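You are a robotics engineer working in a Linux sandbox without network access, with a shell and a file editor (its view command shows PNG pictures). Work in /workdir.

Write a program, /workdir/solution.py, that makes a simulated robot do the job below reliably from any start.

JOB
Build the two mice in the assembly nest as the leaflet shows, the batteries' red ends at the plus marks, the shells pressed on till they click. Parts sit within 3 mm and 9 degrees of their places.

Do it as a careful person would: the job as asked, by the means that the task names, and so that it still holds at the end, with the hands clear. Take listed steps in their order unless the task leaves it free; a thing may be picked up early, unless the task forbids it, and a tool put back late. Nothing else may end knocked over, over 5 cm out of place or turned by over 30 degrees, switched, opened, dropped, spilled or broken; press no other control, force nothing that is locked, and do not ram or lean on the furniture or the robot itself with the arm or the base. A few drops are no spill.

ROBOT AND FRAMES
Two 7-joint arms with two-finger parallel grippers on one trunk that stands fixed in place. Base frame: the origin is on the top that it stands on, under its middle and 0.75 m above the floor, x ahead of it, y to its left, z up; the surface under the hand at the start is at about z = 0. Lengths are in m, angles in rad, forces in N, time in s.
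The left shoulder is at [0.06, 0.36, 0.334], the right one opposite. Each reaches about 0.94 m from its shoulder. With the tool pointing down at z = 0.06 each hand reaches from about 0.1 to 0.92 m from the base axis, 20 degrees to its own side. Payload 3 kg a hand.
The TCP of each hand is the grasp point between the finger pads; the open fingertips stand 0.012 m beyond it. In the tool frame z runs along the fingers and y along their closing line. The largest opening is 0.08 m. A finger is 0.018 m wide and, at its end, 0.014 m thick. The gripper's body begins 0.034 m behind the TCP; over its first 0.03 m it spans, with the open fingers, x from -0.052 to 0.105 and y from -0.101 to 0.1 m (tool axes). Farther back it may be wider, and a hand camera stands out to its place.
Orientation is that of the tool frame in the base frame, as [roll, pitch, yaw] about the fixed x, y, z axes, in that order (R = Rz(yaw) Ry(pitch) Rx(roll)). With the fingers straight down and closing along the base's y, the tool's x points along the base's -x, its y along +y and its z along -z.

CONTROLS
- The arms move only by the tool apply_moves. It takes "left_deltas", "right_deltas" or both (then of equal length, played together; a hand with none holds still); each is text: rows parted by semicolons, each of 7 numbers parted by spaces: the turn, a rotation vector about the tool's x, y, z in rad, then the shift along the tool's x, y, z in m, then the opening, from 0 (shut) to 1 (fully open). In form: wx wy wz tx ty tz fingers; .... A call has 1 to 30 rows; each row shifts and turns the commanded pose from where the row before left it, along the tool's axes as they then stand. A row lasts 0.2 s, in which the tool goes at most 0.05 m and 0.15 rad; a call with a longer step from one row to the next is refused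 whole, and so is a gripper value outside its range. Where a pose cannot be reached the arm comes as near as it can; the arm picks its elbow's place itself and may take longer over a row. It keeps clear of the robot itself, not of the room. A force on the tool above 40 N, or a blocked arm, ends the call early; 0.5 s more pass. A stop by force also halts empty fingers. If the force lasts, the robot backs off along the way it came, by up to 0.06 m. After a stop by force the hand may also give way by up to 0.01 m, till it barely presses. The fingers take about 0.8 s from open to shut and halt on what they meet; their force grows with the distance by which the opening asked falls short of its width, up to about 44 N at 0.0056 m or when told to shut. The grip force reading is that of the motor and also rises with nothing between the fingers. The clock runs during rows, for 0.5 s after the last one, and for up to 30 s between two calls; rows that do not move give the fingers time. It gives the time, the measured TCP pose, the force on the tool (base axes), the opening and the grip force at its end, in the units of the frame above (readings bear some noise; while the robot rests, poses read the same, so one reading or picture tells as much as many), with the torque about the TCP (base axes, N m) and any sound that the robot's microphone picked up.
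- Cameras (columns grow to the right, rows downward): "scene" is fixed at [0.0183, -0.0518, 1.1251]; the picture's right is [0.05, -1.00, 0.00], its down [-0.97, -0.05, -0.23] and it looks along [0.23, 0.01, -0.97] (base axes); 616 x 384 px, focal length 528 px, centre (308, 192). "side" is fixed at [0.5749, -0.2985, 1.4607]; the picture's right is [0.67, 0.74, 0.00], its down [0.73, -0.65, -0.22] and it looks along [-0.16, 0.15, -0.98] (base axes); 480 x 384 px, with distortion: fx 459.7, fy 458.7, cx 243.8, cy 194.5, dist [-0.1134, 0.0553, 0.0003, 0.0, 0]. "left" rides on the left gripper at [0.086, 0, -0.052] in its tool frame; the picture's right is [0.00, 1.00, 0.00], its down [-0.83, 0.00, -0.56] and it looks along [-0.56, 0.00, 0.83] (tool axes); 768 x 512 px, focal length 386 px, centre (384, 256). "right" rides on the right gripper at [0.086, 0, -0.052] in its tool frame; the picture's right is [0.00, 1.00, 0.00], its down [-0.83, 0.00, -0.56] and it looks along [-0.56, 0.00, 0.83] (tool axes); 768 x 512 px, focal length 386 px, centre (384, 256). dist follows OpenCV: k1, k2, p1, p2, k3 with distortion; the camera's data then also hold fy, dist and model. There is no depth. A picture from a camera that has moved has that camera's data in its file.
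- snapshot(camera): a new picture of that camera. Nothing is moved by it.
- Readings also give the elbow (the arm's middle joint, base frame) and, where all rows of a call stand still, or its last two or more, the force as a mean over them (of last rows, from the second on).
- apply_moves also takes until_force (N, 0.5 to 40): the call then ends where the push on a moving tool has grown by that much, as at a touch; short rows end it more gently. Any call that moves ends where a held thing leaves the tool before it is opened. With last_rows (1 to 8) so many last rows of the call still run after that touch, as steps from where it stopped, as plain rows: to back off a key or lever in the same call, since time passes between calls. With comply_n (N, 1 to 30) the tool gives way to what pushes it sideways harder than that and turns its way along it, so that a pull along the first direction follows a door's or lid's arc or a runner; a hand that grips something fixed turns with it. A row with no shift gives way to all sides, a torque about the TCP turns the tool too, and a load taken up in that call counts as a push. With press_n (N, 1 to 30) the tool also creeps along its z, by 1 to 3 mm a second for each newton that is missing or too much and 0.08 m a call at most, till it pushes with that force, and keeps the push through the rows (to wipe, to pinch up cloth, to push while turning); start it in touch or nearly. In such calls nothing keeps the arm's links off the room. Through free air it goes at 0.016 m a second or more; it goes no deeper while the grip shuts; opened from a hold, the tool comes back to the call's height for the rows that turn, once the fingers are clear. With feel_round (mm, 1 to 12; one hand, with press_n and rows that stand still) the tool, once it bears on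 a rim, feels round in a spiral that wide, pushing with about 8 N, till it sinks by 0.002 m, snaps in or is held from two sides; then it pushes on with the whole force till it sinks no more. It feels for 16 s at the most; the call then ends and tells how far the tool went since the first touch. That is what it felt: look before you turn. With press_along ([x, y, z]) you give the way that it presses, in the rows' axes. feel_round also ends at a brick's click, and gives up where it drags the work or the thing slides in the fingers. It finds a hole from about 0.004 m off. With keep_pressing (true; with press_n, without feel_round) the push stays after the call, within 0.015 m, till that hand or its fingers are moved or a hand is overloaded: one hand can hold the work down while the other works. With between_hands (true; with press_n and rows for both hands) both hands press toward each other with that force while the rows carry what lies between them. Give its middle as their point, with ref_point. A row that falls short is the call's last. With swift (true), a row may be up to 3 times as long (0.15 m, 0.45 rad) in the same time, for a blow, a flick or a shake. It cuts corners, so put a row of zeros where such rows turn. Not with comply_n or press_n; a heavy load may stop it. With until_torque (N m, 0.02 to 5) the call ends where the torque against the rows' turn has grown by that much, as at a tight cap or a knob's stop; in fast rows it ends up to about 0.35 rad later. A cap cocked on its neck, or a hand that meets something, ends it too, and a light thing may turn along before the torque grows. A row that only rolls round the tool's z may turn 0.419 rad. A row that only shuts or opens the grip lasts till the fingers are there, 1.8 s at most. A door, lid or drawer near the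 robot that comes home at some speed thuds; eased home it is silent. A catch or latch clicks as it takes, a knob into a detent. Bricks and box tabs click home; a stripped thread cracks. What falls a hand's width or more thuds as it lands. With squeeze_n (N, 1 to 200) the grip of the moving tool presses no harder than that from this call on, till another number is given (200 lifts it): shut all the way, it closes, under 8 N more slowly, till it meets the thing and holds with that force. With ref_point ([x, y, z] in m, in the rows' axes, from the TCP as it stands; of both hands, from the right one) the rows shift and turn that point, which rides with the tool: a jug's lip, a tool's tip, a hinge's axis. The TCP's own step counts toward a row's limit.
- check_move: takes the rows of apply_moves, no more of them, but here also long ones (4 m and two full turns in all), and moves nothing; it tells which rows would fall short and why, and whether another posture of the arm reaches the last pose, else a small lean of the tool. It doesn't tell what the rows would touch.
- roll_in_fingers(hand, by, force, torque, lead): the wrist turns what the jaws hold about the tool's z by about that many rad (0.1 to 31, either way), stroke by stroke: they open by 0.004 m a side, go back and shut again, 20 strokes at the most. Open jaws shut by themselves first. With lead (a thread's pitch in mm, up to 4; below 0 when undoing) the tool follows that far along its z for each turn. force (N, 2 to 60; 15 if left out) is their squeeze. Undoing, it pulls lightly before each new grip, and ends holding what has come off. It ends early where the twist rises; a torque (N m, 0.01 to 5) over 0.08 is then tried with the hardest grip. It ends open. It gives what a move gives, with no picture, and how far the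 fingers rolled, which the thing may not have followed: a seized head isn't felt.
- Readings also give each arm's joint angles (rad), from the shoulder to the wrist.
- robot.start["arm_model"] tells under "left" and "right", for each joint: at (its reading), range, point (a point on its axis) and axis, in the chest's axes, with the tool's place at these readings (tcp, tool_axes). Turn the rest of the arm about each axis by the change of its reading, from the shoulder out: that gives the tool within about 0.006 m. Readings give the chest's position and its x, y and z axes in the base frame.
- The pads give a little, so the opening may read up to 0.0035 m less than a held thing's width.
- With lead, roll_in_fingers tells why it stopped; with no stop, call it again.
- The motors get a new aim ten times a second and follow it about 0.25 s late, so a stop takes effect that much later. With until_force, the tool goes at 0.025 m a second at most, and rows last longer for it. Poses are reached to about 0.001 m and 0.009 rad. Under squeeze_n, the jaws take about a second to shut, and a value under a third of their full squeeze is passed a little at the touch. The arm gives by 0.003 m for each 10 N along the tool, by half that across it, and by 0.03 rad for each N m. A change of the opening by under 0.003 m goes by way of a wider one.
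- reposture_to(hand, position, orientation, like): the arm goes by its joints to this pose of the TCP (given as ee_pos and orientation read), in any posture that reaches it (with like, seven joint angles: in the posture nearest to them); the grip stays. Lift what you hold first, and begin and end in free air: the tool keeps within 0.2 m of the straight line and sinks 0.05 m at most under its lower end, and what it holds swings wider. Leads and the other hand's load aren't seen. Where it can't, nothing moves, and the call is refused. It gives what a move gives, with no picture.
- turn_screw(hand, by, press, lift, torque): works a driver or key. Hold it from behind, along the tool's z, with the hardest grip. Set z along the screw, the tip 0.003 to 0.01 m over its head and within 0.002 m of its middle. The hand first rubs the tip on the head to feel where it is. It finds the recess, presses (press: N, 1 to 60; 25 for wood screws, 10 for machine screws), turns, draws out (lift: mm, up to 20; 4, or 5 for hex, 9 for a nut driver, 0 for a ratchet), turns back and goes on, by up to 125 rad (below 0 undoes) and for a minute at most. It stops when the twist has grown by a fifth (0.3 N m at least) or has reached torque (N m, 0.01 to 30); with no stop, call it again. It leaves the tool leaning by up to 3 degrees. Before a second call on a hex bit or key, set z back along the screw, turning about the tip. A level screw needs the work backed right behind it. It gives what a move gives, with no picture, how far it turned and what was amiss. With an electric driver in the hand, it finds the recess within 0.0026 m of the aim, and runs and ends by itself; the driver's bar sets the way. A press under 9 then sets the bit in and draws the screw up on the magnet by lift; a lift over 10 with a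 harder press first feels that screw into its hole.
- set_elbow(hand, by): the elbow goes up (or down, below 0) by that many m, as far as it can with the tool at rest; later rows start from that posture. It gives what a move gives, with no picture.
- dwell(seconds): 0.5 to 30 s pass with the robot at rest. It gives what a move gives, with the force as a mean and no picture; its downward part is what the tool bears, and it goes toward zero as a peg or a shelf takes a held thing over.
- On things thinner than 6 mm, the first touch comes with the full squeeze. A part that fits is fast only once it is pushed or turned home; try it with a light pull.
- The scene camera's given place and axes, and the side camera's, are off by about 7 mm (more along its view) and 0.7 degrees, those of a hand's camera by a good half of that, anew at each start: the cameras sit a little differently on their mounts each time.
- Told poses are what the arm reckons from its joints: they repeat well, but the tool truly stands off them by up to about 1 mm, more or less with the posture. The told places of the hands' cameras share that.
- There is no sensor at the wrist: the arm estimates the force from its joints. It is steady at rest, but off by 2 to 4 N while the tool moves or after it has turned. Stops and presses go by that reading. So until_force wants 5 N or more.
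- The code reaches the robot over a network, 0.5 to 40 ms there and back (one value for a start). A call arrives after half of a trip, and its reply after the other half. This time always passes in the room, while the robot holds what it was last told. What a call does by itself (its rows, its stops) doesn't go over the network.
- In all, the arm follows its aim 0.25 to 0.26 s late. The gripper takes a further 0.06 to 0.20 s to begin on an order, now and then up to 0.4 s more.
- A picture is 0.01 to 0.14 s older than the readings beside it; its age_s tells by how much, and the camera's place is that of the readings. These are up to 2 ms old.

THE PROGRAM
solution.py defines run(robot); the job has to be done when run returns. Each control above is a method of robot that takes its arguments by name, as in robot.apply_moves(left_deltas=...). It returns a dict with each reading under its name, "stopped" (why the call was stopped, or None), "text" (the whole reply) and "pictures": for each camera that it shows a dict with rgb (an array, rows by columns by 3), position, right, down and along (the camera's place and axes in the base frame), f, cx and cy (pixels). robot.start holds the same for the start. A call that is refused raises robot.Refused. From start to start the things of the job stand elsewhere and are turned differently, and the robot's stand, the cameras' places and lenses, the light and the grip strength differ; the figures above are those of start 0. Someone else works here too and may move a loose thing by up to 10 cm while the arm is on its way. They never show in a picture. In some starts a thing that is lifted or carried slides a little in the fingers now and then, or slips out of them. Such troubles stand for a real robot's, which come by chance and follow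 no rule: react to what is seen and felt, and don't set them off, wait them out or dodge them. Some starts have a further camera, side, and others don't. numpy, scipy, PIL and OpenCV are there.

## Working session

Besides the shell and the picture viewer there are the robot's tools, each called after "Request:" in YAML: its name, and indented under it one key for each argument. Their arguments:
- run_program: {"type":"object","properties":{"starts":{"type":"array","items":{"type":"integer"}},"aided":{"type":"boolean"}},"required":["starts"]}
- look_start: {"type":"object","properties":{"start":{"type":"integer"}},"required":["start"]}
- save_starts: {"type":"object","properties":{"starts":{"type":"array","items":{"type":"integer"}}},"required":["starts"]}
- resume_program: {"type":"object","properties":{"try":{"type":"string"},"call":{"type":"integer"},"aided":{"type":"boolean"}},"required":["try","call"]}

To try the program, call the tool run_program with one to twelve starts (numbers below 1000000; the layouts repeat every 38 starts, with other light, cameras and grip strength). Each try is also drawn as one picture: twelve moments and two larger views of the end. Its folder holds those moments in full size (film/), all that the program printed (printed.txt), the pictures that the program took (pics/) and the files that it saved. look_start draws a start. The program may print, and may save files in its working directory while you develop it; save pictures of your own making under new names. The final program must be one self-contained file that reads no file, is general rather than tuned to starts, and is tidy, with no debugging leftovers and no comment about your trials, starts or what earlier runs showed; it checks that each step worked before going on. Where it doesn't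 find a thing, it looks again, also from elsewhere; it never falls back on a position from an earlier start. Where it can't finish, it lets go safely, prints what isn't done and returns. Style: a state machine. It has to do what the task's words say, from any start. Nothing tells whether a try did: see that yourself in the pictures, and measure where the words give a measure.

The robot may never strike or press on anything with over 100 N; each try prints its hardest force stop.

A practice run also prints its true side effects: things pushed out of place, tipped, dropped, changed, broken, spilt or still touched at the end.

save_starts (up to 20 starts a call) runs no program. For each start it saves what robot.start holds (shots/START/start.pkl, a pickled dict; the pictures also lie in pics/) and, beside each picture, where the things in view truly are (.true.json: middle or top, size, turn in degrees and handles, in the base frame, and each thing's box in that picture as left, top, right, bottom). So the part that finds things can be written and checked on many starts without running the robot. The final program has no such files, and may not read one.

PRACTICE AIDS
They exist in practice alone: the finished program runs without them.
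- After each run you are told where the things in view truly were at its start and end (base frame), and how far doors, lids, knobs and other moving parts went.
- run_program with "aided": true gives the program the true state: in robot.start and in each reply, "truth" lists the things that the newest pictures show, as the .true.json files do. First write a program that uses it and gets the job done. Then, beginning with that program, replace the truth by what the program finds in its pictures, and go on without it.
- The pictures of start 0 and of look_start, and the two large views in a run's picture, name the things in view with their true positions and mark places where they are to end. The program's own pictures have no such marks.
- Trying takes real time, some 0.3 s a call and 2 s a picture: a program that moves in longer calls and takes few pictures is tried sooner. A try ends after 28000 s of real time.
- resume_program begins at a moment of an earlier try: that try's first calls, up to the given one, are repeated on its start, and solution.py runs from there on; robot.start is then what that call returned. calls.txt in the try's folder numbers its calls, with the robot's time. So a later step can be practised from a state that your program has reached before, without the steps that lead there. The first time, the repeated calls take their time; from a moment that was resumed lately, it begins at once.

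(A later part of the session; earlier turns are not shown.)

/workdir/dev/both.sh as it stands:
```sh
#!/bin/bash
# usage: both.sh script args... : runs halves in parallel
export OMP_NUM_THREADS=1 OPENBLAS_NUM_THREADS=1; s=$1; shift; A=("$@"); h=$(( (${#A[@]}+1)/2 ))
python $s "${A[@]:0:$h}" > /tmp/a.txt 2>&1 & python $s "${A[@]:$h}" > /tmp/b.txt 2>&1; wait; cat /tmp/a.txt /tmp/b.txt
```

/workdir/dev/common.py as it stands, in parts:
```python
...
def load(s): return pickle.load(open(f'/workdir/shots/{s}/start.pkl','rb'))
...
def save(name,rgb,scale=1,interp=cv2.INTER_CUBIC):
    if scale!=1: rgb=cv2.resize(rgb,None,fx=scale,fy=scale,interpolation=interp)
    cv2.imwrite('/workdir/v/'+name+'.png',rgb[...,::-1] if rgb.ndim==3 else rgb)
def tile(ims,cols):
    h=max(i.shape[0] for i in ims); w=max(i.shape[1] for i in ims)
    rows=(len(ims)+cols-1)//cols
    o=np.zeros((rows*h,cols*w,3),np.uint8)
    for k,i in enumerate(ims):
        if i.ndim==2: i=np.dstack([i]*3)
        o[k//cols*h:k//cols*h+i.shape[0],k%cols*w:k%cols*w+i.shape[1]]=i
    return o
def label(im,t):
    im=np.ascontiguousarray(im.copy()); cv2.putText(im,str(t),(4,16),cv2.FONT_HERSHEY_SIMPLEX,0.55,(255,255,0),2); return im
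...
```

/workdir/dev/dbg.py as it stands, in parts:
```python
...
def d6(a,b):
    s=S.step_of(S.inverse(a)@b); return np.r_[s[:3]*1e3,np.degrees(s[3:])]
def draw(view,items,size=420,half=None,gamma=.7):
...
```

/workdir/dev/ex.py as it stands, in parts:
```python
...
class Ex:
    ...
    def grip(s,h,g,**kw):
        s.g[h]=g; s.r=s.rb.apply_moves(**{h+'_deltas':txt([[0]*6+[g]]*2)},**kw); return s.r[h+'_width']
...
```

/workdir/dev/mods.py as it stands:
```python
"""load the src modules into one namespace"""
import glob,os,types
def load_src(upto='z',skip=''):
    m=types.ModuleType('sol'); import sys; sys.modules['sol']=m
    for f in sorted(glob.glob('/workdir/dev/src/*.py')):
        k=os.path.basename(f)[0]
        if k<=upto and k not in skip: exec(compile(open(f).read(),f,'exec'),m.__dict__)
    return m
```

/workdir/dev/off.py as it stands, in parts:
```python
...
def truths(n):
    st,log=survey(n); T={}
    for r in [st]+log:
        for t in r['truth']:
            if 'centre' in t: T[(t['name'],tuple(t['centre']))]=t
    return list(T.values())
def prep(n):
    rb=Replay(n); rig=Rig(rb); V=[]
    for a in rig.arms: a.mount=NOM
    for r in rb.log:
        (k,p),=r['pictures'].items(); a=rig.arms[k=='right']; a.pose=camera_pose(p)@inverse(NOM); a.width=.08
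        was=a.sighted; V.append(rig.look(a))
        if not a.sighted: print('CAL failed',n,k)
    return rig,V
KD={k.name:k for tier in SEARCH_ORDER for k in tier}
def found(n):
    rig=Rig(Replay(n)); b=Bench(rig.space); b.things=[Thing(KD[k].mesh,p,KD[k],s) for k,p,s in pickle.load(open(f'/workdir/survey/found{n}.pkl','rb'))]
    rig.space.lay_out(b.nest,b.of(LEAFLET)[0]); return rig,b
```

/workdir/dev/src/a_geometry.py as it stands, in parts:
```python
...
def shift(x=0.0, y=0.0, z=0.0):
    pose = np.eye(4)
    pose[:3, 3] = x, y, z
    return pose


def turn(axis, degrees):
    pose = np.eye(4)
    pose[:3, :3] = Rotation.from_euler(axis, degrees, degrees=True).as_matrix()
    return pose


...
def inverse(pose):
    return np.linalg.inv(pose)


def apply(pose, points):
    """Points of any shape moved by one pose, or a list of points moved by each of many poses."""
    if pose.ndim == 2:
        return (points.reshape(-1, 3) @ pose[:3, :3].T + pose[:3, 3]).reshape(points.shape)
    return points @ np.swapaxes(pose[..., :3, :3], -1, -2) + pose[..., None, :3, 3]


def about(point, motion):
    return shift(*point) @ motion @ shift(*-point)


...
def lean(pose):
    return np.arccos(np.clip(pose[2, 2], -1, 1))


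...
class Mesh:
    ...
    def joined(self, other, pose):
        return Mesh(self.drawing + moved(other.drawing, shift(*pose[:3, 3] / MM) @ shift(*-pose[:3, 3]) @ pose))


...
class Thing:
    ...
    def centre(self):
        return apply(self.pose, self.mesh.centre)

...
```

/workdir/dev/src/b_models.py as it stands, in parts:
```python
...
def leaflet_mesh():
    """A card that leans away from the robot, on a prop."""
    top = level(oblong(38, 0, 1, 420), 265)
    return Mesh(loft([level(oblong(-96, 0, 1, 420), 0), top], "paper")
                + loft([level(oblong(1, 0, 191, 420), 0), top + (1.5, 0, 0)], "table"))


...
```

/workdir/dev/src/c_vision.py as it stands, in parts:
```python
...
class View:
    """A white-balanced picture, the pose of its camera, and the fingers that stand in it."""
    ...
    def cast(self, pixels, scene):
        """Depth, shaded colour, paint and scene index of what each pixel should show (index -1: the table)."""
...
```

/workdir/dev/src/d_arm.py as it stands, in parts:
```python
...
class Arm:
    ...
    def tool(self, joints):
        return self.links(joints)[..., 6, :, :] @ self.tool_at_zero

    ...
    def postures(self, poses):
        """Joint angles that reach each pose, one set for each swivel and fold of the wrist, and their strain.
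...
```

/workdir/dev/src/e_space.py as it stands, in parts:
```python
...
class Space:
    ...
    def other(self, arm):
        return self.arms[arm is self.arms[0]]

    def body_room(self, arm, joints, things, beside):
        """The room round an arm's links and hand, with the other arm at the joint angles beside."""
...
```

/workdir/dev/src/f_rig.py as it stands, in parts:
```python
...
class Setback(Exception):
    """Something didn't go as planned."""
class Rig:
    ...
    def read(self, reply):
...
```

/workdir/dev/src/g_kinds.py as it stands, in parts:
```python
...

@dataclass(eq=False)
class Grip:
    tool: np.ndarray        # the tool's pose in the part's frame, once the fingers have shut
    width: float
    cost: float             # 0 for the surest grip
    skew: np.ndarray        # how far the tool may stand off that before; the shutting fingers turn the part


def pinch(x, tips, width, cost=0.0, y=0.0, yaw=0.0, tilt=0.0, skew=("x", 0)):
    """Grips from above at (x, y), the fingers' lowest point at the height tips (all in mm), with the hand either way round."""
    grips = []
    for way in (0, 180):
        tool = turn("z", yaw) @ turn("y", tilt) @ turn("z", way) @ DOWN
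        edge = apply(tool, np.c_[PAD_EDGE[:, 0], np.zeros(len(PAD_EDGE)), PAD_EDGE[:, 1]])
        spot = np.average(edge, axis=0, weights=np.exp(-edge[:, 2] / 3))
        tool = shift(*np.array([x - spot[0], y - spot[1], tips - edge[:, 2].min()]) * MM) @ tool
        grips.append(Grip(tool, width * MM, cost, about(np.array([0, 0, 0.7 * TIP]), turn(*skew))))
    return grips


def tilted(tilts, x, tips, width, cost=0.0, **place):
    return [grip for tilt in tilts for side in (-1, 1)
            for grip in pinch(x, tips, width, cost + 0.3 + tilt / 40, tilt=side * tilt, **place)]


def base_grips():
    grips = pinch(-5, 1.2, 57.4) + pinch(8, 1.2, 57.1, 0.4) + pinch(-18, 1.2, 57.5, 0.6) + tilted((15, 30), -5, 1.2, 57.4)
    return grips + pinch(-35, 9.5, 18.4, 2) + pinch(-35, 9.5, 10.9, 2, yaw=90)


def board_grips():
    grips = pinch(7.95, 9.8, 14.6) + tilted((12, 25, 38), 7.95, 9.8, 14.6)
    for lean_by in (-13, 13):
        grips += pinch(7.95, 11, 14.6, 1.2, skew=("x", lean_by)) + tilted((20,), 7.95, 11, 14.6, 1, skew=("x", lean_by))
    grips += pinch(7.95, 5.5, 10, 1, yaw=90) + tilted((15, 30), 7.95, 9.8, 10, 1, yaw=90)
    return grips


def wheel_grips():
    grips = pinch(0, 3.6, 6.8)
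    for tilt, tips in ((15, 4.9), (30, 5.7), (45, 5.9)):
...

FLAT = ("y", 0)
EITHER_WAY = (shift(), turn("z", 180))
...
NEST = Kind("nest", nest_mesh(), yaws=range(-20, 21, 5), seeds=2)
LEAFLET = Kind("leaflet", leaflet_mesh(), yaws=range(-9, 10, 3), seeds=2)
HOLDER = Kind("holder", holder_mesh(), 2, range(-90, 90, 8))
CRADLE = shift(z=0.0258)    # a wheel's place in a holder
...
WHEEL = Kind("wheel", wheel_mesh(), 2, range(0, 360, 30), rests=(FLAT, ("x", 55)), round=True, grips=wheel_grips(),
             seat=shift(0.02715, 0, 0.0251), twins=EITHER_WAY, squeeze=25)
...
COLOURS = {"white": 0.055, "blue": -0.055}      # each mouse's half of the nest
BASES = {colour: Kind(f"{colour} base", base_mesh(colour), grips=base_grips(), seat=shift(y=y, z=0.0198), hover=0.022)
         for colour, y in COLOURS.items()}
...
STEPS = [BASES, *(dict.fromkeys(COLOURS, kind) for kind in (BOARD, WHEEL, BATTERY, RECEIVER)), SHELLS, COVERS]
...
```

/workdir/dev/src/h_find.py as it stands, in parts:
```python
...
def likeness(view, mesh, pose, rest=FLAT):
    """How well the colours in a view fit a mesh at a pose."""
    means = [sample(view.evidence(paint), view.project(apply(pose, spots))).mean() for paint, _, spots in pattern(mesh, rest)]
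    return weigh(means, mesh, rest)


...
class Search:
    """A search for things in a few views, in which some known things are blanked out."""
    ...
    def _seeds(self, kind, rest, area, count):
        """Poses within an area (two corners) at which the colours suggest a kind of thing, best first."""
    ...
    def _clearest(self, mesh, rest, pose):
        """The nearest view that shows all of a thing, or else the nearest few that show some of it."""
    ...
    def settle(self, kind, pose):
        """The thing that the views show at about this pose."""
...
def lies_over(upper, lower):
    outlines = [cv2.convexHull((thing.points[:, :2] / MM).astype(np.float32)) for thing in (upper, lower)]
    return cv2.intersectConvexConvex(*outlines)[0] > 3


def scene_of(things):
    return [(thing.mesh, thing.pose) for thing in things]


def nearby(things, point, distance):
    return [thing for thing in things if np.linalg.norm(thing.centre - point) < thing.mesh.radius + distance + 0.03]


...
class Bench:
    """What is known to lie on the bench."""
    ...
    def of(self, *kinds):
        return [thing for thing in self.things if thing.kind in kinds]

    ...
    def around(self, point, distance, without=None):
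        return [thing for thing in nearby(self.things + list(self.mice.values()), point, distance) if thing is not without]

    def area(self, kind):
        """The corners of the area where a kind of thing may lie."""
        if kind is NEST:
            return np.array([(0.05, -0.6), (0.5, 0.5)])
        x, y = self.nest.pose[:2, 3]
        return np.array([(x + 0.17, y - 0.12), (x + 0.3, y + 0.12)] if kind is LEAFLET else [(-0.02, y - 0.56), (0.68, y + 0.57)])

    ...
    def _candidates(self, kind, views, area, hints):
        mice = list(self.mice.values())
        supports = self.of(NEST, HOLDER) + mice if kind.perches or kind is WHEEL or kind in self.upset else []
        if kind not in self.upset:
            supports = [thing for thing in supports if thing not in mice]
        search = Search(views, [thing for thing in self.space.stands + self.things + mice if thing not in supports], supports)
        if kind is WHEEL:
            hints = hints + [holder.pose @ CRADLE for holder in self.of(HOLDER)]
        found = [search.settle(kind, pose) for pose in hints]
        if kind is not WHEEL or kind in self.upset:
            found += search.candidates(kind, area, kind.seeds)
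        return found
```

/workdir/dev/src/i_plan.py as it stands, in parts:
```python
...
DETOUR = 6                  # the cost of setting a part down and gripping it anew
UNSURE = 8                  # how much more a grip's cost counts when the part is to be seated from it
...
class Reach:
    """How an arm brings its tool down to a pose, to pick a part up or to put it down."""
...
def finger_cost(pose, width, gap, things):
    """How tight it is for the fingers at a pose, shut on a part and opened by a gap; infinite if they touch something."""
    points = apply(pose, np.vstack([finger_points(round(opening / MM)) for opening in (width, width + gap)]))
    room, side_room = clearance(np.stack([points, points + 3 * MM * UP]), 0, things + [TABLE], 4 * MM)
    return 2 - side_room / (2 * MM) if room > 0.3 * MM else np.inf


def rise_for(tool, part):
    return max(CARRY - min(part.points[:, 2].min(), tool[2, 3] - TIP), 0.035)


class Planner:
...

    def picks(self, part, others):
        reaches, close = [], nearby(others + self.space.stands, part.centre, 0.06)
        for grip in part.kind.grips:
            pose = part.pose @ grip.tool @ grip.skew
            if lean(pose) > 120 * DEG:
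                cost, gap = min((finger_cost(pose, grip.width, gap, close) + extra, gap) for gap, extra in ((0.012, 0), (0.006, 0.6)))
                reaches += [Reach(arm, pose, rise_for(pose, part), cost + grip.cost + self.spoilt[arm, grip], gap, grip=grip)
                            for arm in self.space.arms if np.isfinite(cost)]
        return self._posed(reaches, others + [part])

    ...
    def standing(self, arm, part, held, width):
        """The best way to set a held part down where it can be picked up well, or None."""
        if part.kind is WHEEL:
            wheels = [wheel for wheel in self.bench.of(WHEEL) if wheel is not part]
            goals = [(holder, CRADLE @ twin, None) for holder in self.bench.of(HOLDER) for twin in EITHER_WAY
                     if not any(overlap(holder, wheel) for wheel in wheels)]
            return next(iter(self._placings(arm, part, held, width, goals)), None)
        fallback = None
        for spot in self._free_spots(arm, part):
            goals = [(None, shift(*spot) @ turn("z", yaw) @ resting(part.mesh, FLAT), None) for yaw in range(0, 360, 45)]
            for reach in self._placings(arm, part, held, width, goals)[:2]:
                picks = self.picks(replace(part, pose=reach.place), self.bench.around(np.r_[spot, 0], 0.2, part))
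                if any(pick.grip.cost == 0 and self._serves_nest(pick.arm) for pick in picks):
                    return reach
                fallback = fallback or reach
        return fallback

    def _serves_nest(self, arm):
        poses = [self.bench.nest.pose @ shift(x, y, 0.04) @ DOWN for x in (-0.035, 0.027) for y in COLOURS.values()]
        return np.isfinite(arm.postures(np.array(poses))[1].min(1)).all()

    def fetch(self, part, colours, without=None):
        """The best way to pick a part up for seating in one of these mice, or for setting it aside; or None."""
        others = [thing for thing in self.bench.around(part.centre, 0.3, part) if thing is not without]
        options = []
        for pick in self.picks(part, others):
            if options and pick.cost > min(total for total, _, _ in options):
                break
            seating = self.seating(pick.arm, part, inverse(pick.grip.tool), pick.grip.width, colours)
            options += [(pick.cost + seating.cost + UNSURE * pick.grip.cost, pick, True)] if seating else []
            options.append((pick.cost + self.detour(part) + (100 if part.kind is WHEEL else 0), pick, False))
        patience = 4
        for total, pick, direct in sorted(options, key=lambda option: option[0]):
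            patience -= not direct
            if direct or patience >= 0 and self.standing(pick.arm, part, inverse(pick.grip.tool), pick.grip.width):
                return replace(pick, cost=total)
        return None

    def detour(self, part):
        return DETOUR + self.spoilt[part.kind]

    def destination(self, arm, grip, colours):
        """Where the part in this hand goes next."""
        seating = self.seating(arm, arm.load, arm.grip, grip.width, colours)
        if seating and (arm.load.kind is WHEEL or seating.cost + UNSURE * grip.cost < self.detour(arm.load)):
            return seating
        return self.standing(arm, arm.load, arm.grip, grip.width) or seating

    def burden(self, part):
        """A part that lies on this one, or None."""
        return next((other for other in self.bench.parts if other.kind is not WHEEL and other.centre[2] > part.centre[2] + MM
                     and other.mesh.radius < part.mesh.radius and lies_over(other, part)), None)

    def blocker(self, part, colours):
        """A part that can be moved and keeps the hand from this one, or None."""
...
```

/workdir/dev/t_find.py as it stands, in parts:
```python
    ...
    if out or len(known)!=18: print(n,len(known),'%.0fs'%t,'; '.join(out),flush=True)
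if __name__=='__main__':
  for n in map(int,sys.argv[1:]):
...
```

```bash
cd /workdir/dev; cat > t_a.py <<'E'
from off import *
ims=[]
for n in (20,12,35):
    rig,views=prep(n); b=Bench(rig.space); F=pickle.load(open(f'/workdir/survey/found{n}.pkl','rb')); b.things=[Thing(KD[k].mesh,p,KD[k],s) for k,p,s in F if k=='nest']
    u=[u for u in truths(n) if u['name']=='leaflet' and u['centre'][1]<.4][0]; m=LEAFLET.mesh; T=shift(*u['centre'][:2])@turn('z',u['yaw']+90)
    s=Search(views,rig.space.stands+b.things,[]); seeds=s._seeds(LEAFLET,FLAT,b.area(LEAFLET),2); vs=s._clearest(m,FLAT,T)
    print(n,[d6(T,p) for p in seeds],[(d6(T,t.pose),t.score) for t in [s.settle(LEAFLET,p) for p in seeds+[T]]],[likeness(v,m,T) for v in vs],[views.index(v) for v in vs])
    for v in (vs+vs)[:2]: ims.append(label(draw(v,[(m,T,[])],size=500,half=400),n))
save('a',tile(ims,3))
E
python t_a.py
```

```text
20 [array([-25.56,   7.92,   0.  ,   0.  ,   0.  ,   1.  ]), array([ -10.63, -159.84,    0.  ,    0.  ,    0.  ,   -2.  ])] [(array([-36.3 ,   6.47,   0.02,   0.03,   0.04,   2.39]), np.float64(0.5802504734302179)), (array([   0.13, -155.45,    0.04,    0.02,   -0.05,    0.29]), np.float64(0.44428127120274896)), (array([-0.74, -2.58,  0.34, -0.81,  0.81, -0.01]), np.float64(1.2151327223748725))] [np.float32(0.28213415), np.float32(0.40281844)] [4, 3]
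12 [array([-37.34,  -5.26,   0.  ,   0.  ,   0.  , -12.  ]), array([ -8.48, 154.6 ,   0.  ,   0.  ,   0.  ,  -0.  ])] [(array([ -4.62, -11.83,   0.1 ,  -0.14,  -0.2 ,  -2.5 ]), np.float64(0.7171082709701297)), (array([  1.03, 159.6 ,   0.29,  -0.18,   0.22,  -0.31]), np.float64(0.5846454965025549)), (array([ 0.24, -0.13,  0.44,  0.35,  0.59, -0.16]), np.float64(1.1050837767190198))] [np.float32(0.23364359), np.float32(0.38561505)] [2, 3]
35 [array([-12.78,  28.42,   0.  ,   0.  ,   0.  ,   3.  ])] [(array([ 1.67, 12.71,  0.11, -0.04, -0.03, -0.13]), np.float64(1.241430740324996)), (array([ 1.86,  2.45, -0.38, -0.23,  0.02, -0.23]), np.float64(1.3073801374503273))] [np.float32(0.5007514), np.float32(0.3593127)] [2, 3]
```

```bash
cd /workdir/dev; python - <<'E'
p='src/h_find.py'; s=open(p).read()
s=s.replace('''        if kind is WHEEL:
            hints = hints + [holder.pose @ CRADLE for holder in self.of(HOLDER)]
        found = [search.settle(kind, pose) for pose in hints]
        if kind is not WHEEL or kind in self.upset:
''','''        if kind is WHEEL:
            hints = hints + [holder.pose @ CRADLE for holder in self.of(HOLDER)]
        if kind is LEAFLET:     # its print hides its colour, so its whole area is tried
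            hints = [shift(*spot) for spot in itertools.product(*map(np.arange, *area, (0.025, 0.025)))]
        found = [search.settle(kind, pose) for pose in hints]
        if kind not in (WHEEL, LEAFLET) or kind in self.upset:
''').replace("[(x + 0.17, y - 0.12), (x + 0.3, y + 0.12)]","[(x + 0.19, y - 0.1), (x + 0.3, y + 0.11)]")
open(p,'w').write(s)
p='src/g_kinds.py'; s=open(p).read()
s=s.replace('''leaflet_mesh(), yaws=range(-9, 10, 3), seeds=2)''','''leaflet_mesh())''')
open(p,'w').write(s)
E
./both.sh t_find.py 20 12 35 0
cat > t_plan.py <<'E'
"""dry run of the planner on found layouts"""
from off import *
def gi(p,kind): return kind.grips.index(p.grip)
def dry(n):
    rig,b=found(n); P=Planner(rig.space,b); out=[]; t0=time.time()
    for a in rig.arms: a.joints=a.rest
    def move(part,colours,depth=0):
        for _ in range(5):
            o=P.burden(part)
            if o: out.append('burden'); move(o,(),depth+1); continue
            pick=P.fetch(part,colours)
            if not pick:
                o=P.blocker(part,colours) if depth<2 else None
                if not o: raise Setback('STUCK %s at %s'%(part.kind.name,part.centre.round(3)))
                out.append('blocker'); move(o,(),depth+1); continue
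            a=pick.arm; a.load=part; a.grip=inverse(pick.grip.tool); d=P.destination(a,pick.grip,colours); a.load=None
            nm=''.join(w[:3] for w in part.kind.name.split())
            if not d.colour or pick.grip.cost>0 or pick.cost>5: out.append('%s%s:%s g%.1f c%.1f'%('' if d.colour else '~',nm,a.name[0],pick.grip.cost,pick.cost))
            part.pose=d.place if d.host is None else d.host.pose@d.place
            if d.colour:
                b.things.remove(part); b.used[part.kind]+=1; P.spoilt.clear()
                if d.colour in b.mice: m=b.mice[d.colour]; m.mesh=m.mesh.joined(part.mesh,d.place)
                else: b.mice[d.colour]=part
                return d.colour
            P.spoilt[part.kind]+=3
            if not colours: return
        raise Setback('LOOP '+part.kind.name)
    try:
        for p in [p for p in b.parts if lies_over(p,b.nest) and p.kind not in BASES.values()]: out.append('nest'); move(p,())
        for step in STEPS:
            pend=list(COLOURS)
            while pend:
                C=[(p,[c for c in pend if step[c] is p.kind]) for p in b.of(*[step[c] for c in pend])]
                C=[(f.cost if (f:=P.fetch(p,c)) else 99,p,c) for p,c in C]; _,p,c=min(C,key=lambda t:t[0])
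                pend.remove(move(p,c))
    except Setback as e: out.append(str(e))
    print(n,'%.0fs'%(time.time()-t0),' '.join(out),flush=True)
if __name__=='__main__':
    for n in map(int,sys.argv[1:]): dry(n)
E
time ./both.sh t_plan.py $(seq 0 37)
```

```text
20 18 15s rec 1.41 !5mm 16deg(0.55,-0.60)t0
12 18 13s cirboa 0.78 !6mm 20deg(0.15,0.21)t24
0 10s nest ~cirboa:l g0.0 c6.0 ~blubas:l g2.0 c8.0 ~bat:l g0.7 c7.6 ~blubatcov:r g1.2 c10.9
1 12s nest ~cirboa:l g0.0 c6.1 ~whibas:r g2.0 c8.0 cirboa:r g0.6 c8.2 ~rec:l g0.7 c7.1 ~blubatcov:l g1.2 c7.7
2 12s rec:l g0.7 c9.3
3 17s nest ~cirboa:r g0.0 c6.2 cirboa:r g0.6 c6.3 ~rec:l g0.8 c6.8
4 12s nest ~cirboa:r g1.2 c7.4 ~whibutshe:l g1.6 c8.3 ~blubatcov:r g1.0 c7.9
5 20s whibas:r g0.7 c7.9 ~cirboa:l g1.0 c7.0 ~cirboa:r g1.8 c8.4 ~bat:l g2.0 c8.7 ~whibutshe:r g1.0 c8.7
6 11s nest ~cirboa:r g0.0 c6.0 nest ~bat:r g1.4 c7.5
7 17s nest ~bat:r g0.0 c6.4 whibas:l g0.6 c6.0 rec:l g0.7 c6.8 blubatcov:r g0.0 c5.6
8 8s ~rec:l g1.9 c8.8 STUCK receiver at [ 0.11 -0.01  0.01]
9 9s ~cirboa:l g1.2 c8.0 blocker ~blubatcov:l g0.0 c6.5 STUCK receiver at [ 0.28 -0.1   0.  ]
10 7s ~blubas:r g2.0 c8.0 ~cirboa:r g1.7 c8.6 blocker ~blubatcov:l g0.0 c6.8 STUCK battery at [ 0.17 -0.33  0.01]
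11 13s nest ~cirboa:r g0.0 c6.2 ~rec:r g0.8 c7.3
12 13s nest ~bat:r g0.0 c6.0 cirboa:l g0.6 c6.9 ~cirboa:r g1.8 c8.0 ~rec:l g0.8 c7.2
13 15s nest ~bat:l g0.0 c6.3 ~blubas:l g2.0 c8.4 ~cirboa:l g1.7 c8.5 ~rec:l g0.8 c7.1
14 4s nest ~bat:r g0.0 c6.0 STUCK circuit board at [0.11 0.02 0.01]
15 15s nest ~cirboa:r g0.0 c6.0 cirboa:l g0.6 c6.3 ~bat:r g1.1 c7.4 blocker ~blubatcov:l g0.0 c6.5 STUCK blue button shell at [ 0.46 -0.16  0.01]
16 15s ~blubas:l g2.0 c8.0 ~rec:r g1.5 c8.6 ~whibatcov:r g1.2 c8.8
17 12s nest ~cirboa:r g1.2 c7.4 nest ~bat:l g0.0 c6.0 STUCK white button shell at [0.14 0.04 0.01]
18 13s nest ~bat:l g0.0 c6.8 STUCK white battery cover at [0.18 0.34 0.01]
19 13s ~cirboa:l g1.7 c8.4 ~bat:l g0.7 c7.0 ~bat:l g2.0 c8.8 whibatcov:l g0.0 c5.1
20 6s ~cirboa:l g1.0 c7.4 STUCK battery at [ 0.07 -0.48  0.01]
21 7s nest ~cirboa:l g0.0 c6.7 blocker ~rec:l g0.0 c6.1 STUCK battery at [ 0.16 -0.3   0.01]
22 22s nest ~cirboa:l g0.0 c6.1 ~cirboa:l g0.9 c8.0 whe:r g0.4 c4.9 ~rec:l g0.8 c7.2 ~blubutshe:l g1.2 c8.1 ~whibatcov:r g1.2 c7.9
23 16s ~whibas:r g2.0 c8.0 rec:l g0.7 c7.1 rec:r g0.7 c7.2
24 6s whe:r g0.4 c4.2 STUCK battery at [0.01 0.2  0.01]
25 15s nest ~cirboa:l g1.0 c7.1 nest ~cirboa:l g0.0 c9.2 blubas:r g0.6 c7.1 STUCK blue button shell at [ 0.43 -0.16  0.01]
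26 17s nest ~bat:r g0.0 c6.0 ~blubas:l g2.0 c8.0 ~rec:l g1.5 c8.6 STUCK white button shell at [0.25 0.03 0.01]
27 17s nest ~cirboa:l g0.0 c6.0 nest ~bat:r g1.9 c7.9 whe:r g0.4 c4.2 ~bat:l g1.9 c8.5 rec:l g0.7 c6.9 ~whibutshe:l g1.2 c8.2 ~whibatcov:l g1.6 c8.2
28 12s nest ~bat:l g1.4 c7.5 ~whibas:l g2.0 c8.5 STUCK white button shell at [ 0.47 -0.04  0.01]
29 6s nest ~cirboa:l g0.0 c6.0 ~bat:r g1.9 c8.8 STUCK battery at [ 0.62 -0.39  0.01]
30 15s blubas:r g0.7 c9.6 ~cirboa:l g1.0 c7.4 ~bat:r g1.1 c8.0 STUCK receiver at [0.04 0.23 0.01]
31 8s nest ~cirboa:l g0.0 c6.3 nest ~bat:l g0.0 c6.9 whibas:r g0.6 c7.8 STUCK battery at [0.48 0.03 0.01]
32 16s nest ~cirboa:l g0.0 c6.0 ~bat:r g1.4 c8.9 rec:l g0.7 c6.8 ~rec:r g0.8 c7.6 STUCK blue button shell at [ 0.54 -0.29  0.01]
33 2s nest blocker ~blubutshe:r g0.0 c6.5 STUCK battery at [0.44 0.04 0.01]
34 20s ~cirboa:r g1.2 c8.0 ~rec:r g0.8 c6.8 ~blubatcov:r g1.0 c7.8 blubatcov:r g0.0 c5.5
35 25s nest ~cirboa:l g0.0 c6.0 ~cirboa:l g1.0 c7.3 ~bat:l g2.0 c8.0 rec:l g0.7 c6.6 ~blubutshe:l g1.0 c8.9 ~whibatcov:r g1.2 c8.3
36 14s ~bat:r g0.7 c10.2 rec:l g0.7 c6.5
37 12s nest ~cirboa:r g0.0 c6.4 ~bat:l g1.4 c9.5 STUCK blue button shell at [ 0.25 -0.13  0.01]
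real	4m9.269s
user	7m45.243s
sys	0m2.605s
```

```bash
cd /workdir/dev; cat > t_stuck.py <<'E'
from off import *
def topdown(rig,b,c,half=.13,size=330):
    v=View(None,(size/2/half*10,size/2,size/2),shift(c[0],c[1],10)@turn('z',-90)@turn('x',180),[])
    px=np.stack(np.meshgrid(np.arange(size),np.arange(size)),-1).reshape(-1,2).astype(float)
    T=[t for t in nearby(b.things+rig.space.stands,c,half*1.3)]
    col=np.vstack([v.cast(p,scene_of(T))[1] for p in np.array_split(px,12)])
    return (255*np.clip(col/2,0,1)**.7).astype(np.uint8).reshape(size,size,3)
if __name__=='__main__':
  ims=[]
  for arg in sys.argv[1:]:
    n,x,y=arg.split(','); rig,b=found(int(n)); P=Planner(rig.space,b); p=min(b.parts,key=lambda t:np.hypot(*(t.centre[:2]-(float(x),float(y)))))
    others=[t for t in b.around(p.centre,.3,p) if not t.kind.grips or t.kind is WHEEL]; close=nearby(others+rig.space.stands,p.centre,.06); ok=[]; rooms={a.name:[] for a in rig.arms}
    for g in p.kind.grips:
        pose=p.pose@g.tool@g.skew
        if lean(pose)>120*DEG and np.isfinite(finger_cost(pose,g.width,.006,close)):
            ok.append(g)
            for a in rig.arms:
                j,s=a.postures(np.array([pose,shift(z=.07)@pose])); f=np.isfinite(s).all(0)
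                if f.any(): rooms[a.name].append(rig.space.body_room(a,j[:,f],others+[TABLE],rig.space.other(a).rest).min(0).max())
    print(n,p.kind.name,p.centre.round(3),'r',[round(np.hypot(*(p.centre-a.shoulder)[:2]),2) for a in rig.arms],'fingers ok',len(ok),{k:(len(v),round(max(v)*1e3,1) if v else None) for k,v in rooms.items()})
    ims.append(label(topdown(rig,b,p.centre),n))
  save('a',tile(ims,5))
E
python t_stuck.py 8,.11,-.01 10,.17,-.33 14,.11,.02 15,.46,-.16 17,.14,.04 18,.18,.34 20,.07,-.48 21,.16,-.3 24,.01,.2 25,.43,-.16 26,.25,.03 28,.47,-.04 29,.62,-.39 30,.04,.23 31,.48,.03 32,.54,-.29 33,.44,.04 37,.25,-.13
```

```text
8 receiver [ 0.11 -0.01  0.01] r [np.float64(0.37), np.float64(0.36)] fingers ok 32 {'left': (32, np.float64(2.8)), 'right': (28, np.float64(2.8))}
10 battery [ 0.17 -0.33  0.01] r [np.float64(0.7), np.float64(0.12)] fingers ok 24 {'left': (20, np.float64(-25.6)), 'right': (4, np.float64(-46.9))}
14 circuit board [0.11 0.02 0.01] r [np.float64(0.34), np.float64(0.39)] fingers ok 36 {'left': (36, np.float64(-0.1)), 'right': (36, np.float64(-0.1))}
15 blue button shell [ 0.46 -0.16  0.01] r [np.float64(0.65), np.float64(0.45)] fingers ok 16 {'left': (14, np.float64(-3.6)), 'right': (16, np.float64(-3.6))}
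17 white button shell [0.14 0.04 0.01] r [np.float64(0.33), np.float64(0.41)] fingers ok 16 {'left': (14, np.float64(-3.5)), 'right': (16, np.float64(-3.5))}
18 white battery cover [0.18 0.34 0.01] r [np.float64(0.13), np.float64(0.71)] fingers ok 16 {'left': (4, np.float64(1.7)), 'right': (16, np.float64(1.5))}
20 battery [ 0.07 -0.48  0.01] r [np.float64(0.84), np.float64(0.12)] fingers ok 8 {'left': (0, None), 'right': (0, None)}
21 battery [ 0.16 -0.3   0.01] r [np.float64(0.66), np.float64(0.12)] fingers ok 22 {'left': (21, np.float64(-9.2)), 'right': (4, np.float64(6.8))}
24 battery [0.01 0.2  0.01] r [np.float64(0.17), np.float64(0.56)] fingers ok 24 {'left': (14, np.float64(10.4)), 'right': (24, np.float64(0.9))}
25 blue button shell [ 0.43 -0.16  0.01] r [np.float64(0.64), np.float64(0.42)] fingers ok 16 {'left': (16, np.float64(-3.6)), 'right': (16, np.float64(-3.6))}
26 white button shell [0.25 0.03 0.01] r [np.float64(0.38), np.float64(0.43)] fingers ok 0 {'left': (0, None), 'right': (0, None)}
28 white button shell [ 0.47 -0.04  0.01] r [np.float64(0.58), np.float64(0.52)] fingers ok 16 {'left': (16, np.float64(-11.9)), 'right': (16, np.float64(-11.8))}
29 battery [ 0.62 -0.39  0.01] r [np.float64(0.93), np.float64(0.56)] fingers ok 24 {'left': (0, None), 'right': (24, np.float64(0.3))}
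30 receiver [0.04 0.23 0.01] r [np.float64(0.13), np.float64(0.59)] fingers ok 26 {'left': (4, np.float64(-0.0)), 'right': (26, np.float64(2.8))}
31 battery [0.48 0.03 0.01] r [np.float64(0.54), np.float64(0.57)] fingers ok 24 {'left': (24, np.float64(19.4)), 'right': (24, np.float64(19.4))}
32 blue button shell [ 0.54 -0.29  0.01] r [np.float64(0.81), np.float64(0.48)] fingers ok 16 {'left': (6, np.float64(-5.5)), 'right': (16, np.float64(-5.4))}
33 battery [0.44 0.04 0.01] r [np.float64(0.5), np.float64(0.55)] fingers ok 0 {'left': (0, None), 'right': (0, None)}
37 blue button shell [ 0.25 -0.13  0.01] r [np.float64(0.53), np.float64(0.3)] fingers ok 0 {'left': (0, None), 'right': (0, None)}
```

View /workdir/v/a.png

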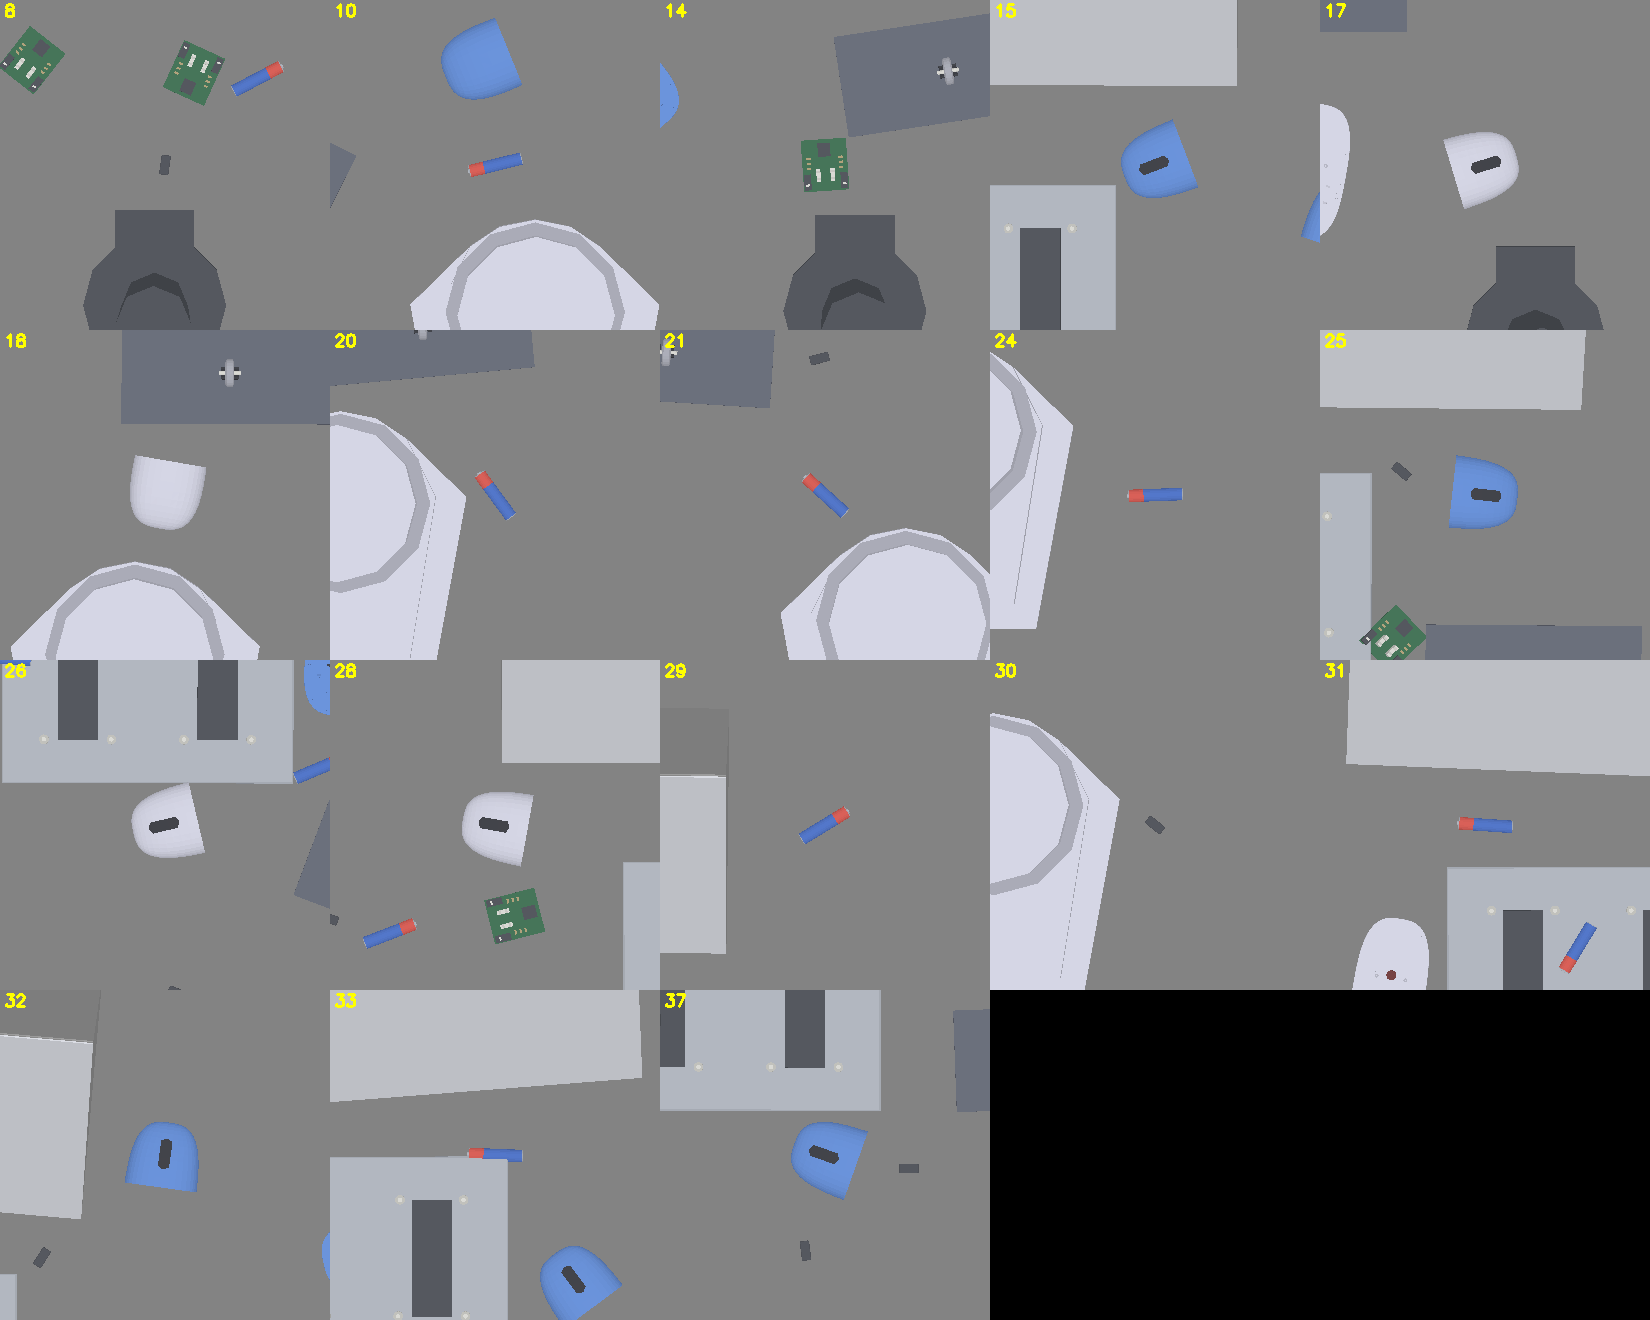

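```bash
cd /workdir/dev; python - <<'E'
p='src/g_kinds.py'; s=open(p).read()
a=s.index("@dataclass(eq=False)\nclass Grip"); b=s.index('FLAT = ("y", 0)')
s=s[:a]+'''@dataclass(eq=False)
class Grip:
    tool: np.ndarray        # the tool's pose in the part's frame
    skew: np.ndarray        # the part of that by which the pads stand askew; the shutting fingers may turn it away
    width: float            # the part's width between the pads, square and askew
    span: float
    cost: float             # 0 for the surest grip

    @property
    def held(self):
        """The part's pose in the tool's frame, once it lies square between the pads."""
        return self.skew @ inverse(self.tool)


def both_ways(*angles):
    return (0, *(side * angle for angle in angles for side in (-1, 1)))


def pinch(x, tips, width, cost=0.0, y=0.0, yaw=0.0, length=17, tilts=(0,), twists=(0,), rolls=(0,)):
    """Grips from above on a piece of this width and length at (x, y), with the fingers' lowest point at the height tips (mm).

    The hand stands either way round; it is tilted about its closing line, twisted about the vertical and rolled sideways.
    """
    grips = []
    for way, tilt, twist, roll in itertools.product((0, 180), tilts, twists, rolls):
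        square = turn("z", yaw) @ turn("y", tilt) @ turn("z", way) @ DOWN
        edge = apply(square, np.c_[PAD_EDGE[:, 0], np.zeros(len(PAD_EDGE)), PAD_EDGE[:, 1]])
        spot = np.average(edge, axis=0, weights=np.exp(-edge[:, 2] / 3))
        lift = tips - edge[:, 2].min() + (width / 2 + 12) * np.sin(abs(roll) * DEG)
        square = shift(*np.array([x - spot[0], y - spot[1], lift]) * MM) @ square
        tool = about(np.array([x, y, tips + 3]) * MM, turn("z", yaw + twist) @ turn("x", roll) @ turn("z", -yaw)) @ square
        span = (width + length * np.sin(abs(twist) * DEG)) / np.cos(twist * DEG) + 6 * np.sin(abs(roll) * DEG)
        extra = 0.3 * bool(tilt) + abs(tilt) / 40 + bool(twist) + abs(twist) / 20 + abs(roll) / 8
        grips.append(Grip(tool, inverse(square) @ tool, width * MM, span * MM, cost + extra))
    return grips


def turned_grips(grips, motion, cost=0.0):
    return [replace(grip, tool=motion @ grip.tool, cost=grip.cost + cost) for grip in grips]


TILTS = both_ways(15, 30, 42)


def base_grips():
    grips = pinch(-5, 1.2, 57.4, tilts=TILTS) + pinch(8, 1.2, 57.1, 0.4) + pinch(-18, 1.2, 57.5, 0.6, tilts=TILTS)
    return grips + pinch(-35, 9.5, 18.4, 2, tilts=TILTS) + pinch(-35, 9.5, 10.9, 2, yaw=90, tilts=TILTS)


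def board_grips():
    grips = pinch(7.95, 9.8, 14.6, length=10, tilts=both_ways(12, 25, 38), twists=both_ways(20))
    grips += pinch(7.95, 7.8, 14.6, rolls=(-13, 13), tilts=both_ways(20))
    return grips + pinch(7.95, 5.5, 10, 1, yaw=90) + pinch(7.95, 9.8, 10, 1.2, yaw=90, length=14.6, tilts=TILTS, twists=both_ways(20))


def wheel_grips():
    grips = pinch(0, 3.6, 6.8)
    for (tilt, tips), side in itertools.product(((15, 4.9), (30, 5.7), (45, 5.9)), (-1, 1)):
        grips += turned_grips(pinch(0, tips, 6.8), turn("y", side * tilt), tilt / 40)
    for tilt in (-55, -35, 35, 55):
        grips += turned_grips(pinch(0, -3, 21.4, yaw=90), turn("x", tilt), 2)
    return grips


def battery_grips():
    grips = pinch(0, -2.2, 10, yaw=90) + pinch(0, -3.4, 10, yaw=90, tilts=TILTS, twists=both_ways(20, 40))[1:]
    grips += pinch(0, -3.4, 43.7, 1.5, length=4, tilts=TILTS)
    for y in (-14, 14):
        grips += pinch(0, -3.4, 10, 1.5, y=y, yaw=90, tilts=TILTS, twists=both_ways(30))
    return grips


def receiver_grips():
    grips = pinch(0, 9.5, 15.6, length=7.5, tilts=TILTS, twists=both_ways(20))
    grips += pinch(0, 11, 7.5, 0.8, yaw=90, length=15.6, tilts=TILTS, twists=both_ways(25))
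    for side in (-1, 1):
        lying = about(np.array([0, 0, 14.8 * MM]), turn("y", side * 90))
        grips += turned_grips(pinch(0, 12, 15.6, tilts=-side * np.array([0, 45, 50, 55])), lying, 1)
    return grips


def shell_grips(end, near):
    grips = pinch(end * near, 1.5, 57.3, tilts=TILTS, rolls=both_ways(7)) + pinch(end * 19, 1.5, 56.6, 1, tilts=TILTS)
    return grips + pinch(end * near, 9.2, 57.3, 1.2, tilts=TILTS) + pinch(end * 13, 1.5, 57.3, 1, tilts=TILTS, twists=(-15, 15), length=8)


'''+s[b:]
s=s.replace("pinch(0, -2.2, 10, yaw=90) + pinch(0, -3.4, 10, yaw=90, tilts=TILTS, twists=both_ways(20, 40))[1:]","pinch(0, -2.2, 10, yaw=90) + pinch(0, -3.4, 10, 0.2, yaw=90, tilts=TILTS, twists=both_ways(20, 40))")
open(p,'w').write(s)
p='src/i_plan.py'; s=open(p).read()
s=s.replace('''    def picks(self, part, others):
        reaches, close = [], nearby(others + self.space.stands, part.centre, 0.06)
        for grip in part.kind.grips:
            pose = part.pose @ grip.tool @ grip.skew
            if lean(pose) > 120 * DEG:
                cost, gap = min((finger_cost(pose, grip.width, gap, close) + extra, gap) for gap, extra in ((0.012, 0), (0.006, 0.6)))
                reaches += [Reach(arm, pose, rise_for(pose, part), cost + grip.cost + self.spoilt[arm, grip], gap, grip=grip)
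                            for arm in self.space.arms if np.isfinite(cost)]
''','''    def picks(self, part, others, costs):
        """Ways to pick a part up, by its grips with a cost between two bounds."""
        reaches, close = [], nearby(others + self.space.stands, part.centre, 0.06)
        for grip in part.kind.grips:
            pose = part.pose @ grip.tool
            if costs[0] <= grip.cost < costs[1] and lean(pose) > 120 * DEG:
                cost, gap = min((finger_cost(pose, grip.span, gap, close) + extra, gap) for gap, extra in ((0.012, 0), (0.006, 0.6)))
                reaches += [Reach(arm, pose, rise_for(pose, part), cost + grip.cost + self.spoilt[arm, grip], gap, grip=grip)
                            for arm in self.space.arms if np.isfinite(cost)]
''')
s=s.replace('''self.bench.around(np.r_[spot, 0], 0.2, part))
                if any(pick.grip.cost == 0 and self._serves_nest(pick.arm) for pick in picks):''','''self.bench.around(np.r_[spot, 0], 0.2, part), (0, 0.1))
                if any(self._serves_nest(pick.arm) for pick in picks):''')
a=s.index("        options = []\n"); b=s.index("    def detour")
s=s[:a]+'''        options = []
        for costs in itertools.pairwise((0, 0.5, 1.5, 2.5, np.inf)):
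            for pick in self.picks(part, others, costs)[:12]:
                if not options or pick.cost + UNSURE * pick.grip.cost < min(total for total, _, _ in options):
                    seating = self.seating(pick.arm, part, pick.grip.held, pick.grip.width, colours)
                    options += [(pick.cost + seating.cost + UNSURE * pick.grip.cost, pick, True)] if seating else []
                options.append((pick.cost + self.detour(part), pick, False))
            options.sort(key=lambda option: option[0])
            while options and options[0][0] < costs[1] + self.detour(part) + 1:
                total, pick, direct = options.pop(0)
                if direct or self.standing(pick.arm, part, pick.grip.held, pick.grip.width):
                    return replace(pick, cost=total)
        return None

'''+s[b:]
s=s.replace("        return DETOUR + self.spoilt[part.kind]","        return DETOUR * (3 if part.kind is WHEEL else 1) + self.spoilt[part.kind]")
s=s.replace("if seating and (arm.load.kind is WHEEL or seating.cost + UNSURE * grip.cost < self.detour(arm.load)):","if seating and seating.cost + UNSURE * grip.cost < self.detour(arm.load):")
open(p,'w').write(s)
E
sed -i 's/a.grip=inverse(pick.grip.tool)/a.grip=pick.grip.held/' t_plan.py; sed -i 's/pose=p.pose@g.tool@g.skew/pose=p.pose@g.tool/; s/finger_cost(pose,g.width/finger_cost(pose,g.span/; s/round(np.hypot(\*(p.centre-a.shoulder)\[:2\]),2)/float(round(np.hypot(*(p.centre-a.shoulder)[:2]),2))/; s/round(max(v)\*1e3,1)/float(round(max(v)*1e3,1))/' t_stuck.py
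time ./both.sh t_plan.py 8 10 14 15 17 18 20 21 24 25 26 28 29 30 31 32 33 37
```

```text
8 5s ~rec:r g2.0 c8.8 ~rec:l g1.9 c9.0 blubatcov:r g0.0 c5.0
10 7s ~blubas:r g2.0 c8.0 ~cirboa:r g1.9 c8.8 blocker ~blubatcov:l g0.0 c6.8 STUCK battery at [ 0.17 -0.33  0.01]
14 5s nest ~bat:r g0.0 c6.0 ~cirboa:r g2.9 c10.0 ~whibutshe:l g0.7 c7.7
15 7s nest ~cirboa:r g0.0 c6.0 cirboa:l g0.6 c6.3 ~bat:r g1.2 c7.6 ~blubutshe:r g0.9 c8.5 ~whibatcov:r g0.7 c7.4
17 6s nest ~cirboa:l g0.6 c7.9 nest ~bat:l g0.0 c6.0 ~whibutshe:r g3.8 c11.1 STUCK blue button shell at [ 0.63 -0.31  0.01]
18 6s nest ~bat:l g0.0 c6.8 ~whibatcov:r g1.6 c10.1
20 7s ~cirboa:l g1.0 c7.4 ~bat:r g5.3 c14.3 ~rec:l g1.5 c8.2 blubatcov:r g0.0 c5.1 STUCK white battery cover at [0.11 0.01 0.01]
21 7s nest ~cirboa:l g0.0 c6.7 ~bat:r g2.9 c12.3 ~rec:r g1.4 c7.7
24 7s whe:r g0.4 c4.2 ~bat:r g3.2 c12.0 ~rec:l g1.4 c7.6
25 5s nest ~cirboa:l g1.0 c7.1 nest ~cirboa:l g0.0 c9.2 blubas:r g0.6 c7.1 ~blubutshe:l g0.9 c7.9 whibatcov:l g0.0 c5.1
26 7s nest ~bat:r g0.0 c6.0 ~blubas:l g2.0 c8.0 ~rec:r g2.2 c9.0 ~whibutshe:r g0.9 c7.8 whibatcov:l g0.0 c5.2
28 10s nest ~bat:l g1.5 c7.6 ~whibas:l g2.0 c8.5 ~whibutshe:r g4.1 c11.5 STUCK blue battery cover at [ 0.15 -0.48  0.01]
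29 7s nest ~cirboa:l g0.0 c6.0 ~bat:r g1.5 c8.7 ~bat:r g2.9 c10.4
30 8s blubas:r g0.7 c9.6 ~cirboa:l g1.0 c7.4 ~bat:r g1.2 c8.2 ~rec:r g4.1 c13.0
31 4s nest ~cirboa:l g0.0 c6.3 nest ~bat:l g0.0 c6.9 whibas:r g0.6 c7.8 ~bat:l g2.2 c9.1
32 6s nest ~cirboa:l g0.0 c6.0 ~bat:r g1.6 c8.6 rec:l g0.7 c6.8 ~rec:r g0.8 c7.6 STUCK blue button shell at [ 0.54 -0.29  0.01]
33 4s nest blocker ~blubutshe:r g0.0 c6.5 STUCK battery at [0.44 0.04 0.01]
37 7s nest ~cirboa:r g0.0 c6.4 ~bat:l g1.5 c9.6 ~blubutshe:l g0.9 c7.6 ~whibatcov:r g0.9 c8.9
real	0m58.412s
user	1m50.526s
sys	0m2.017s
```

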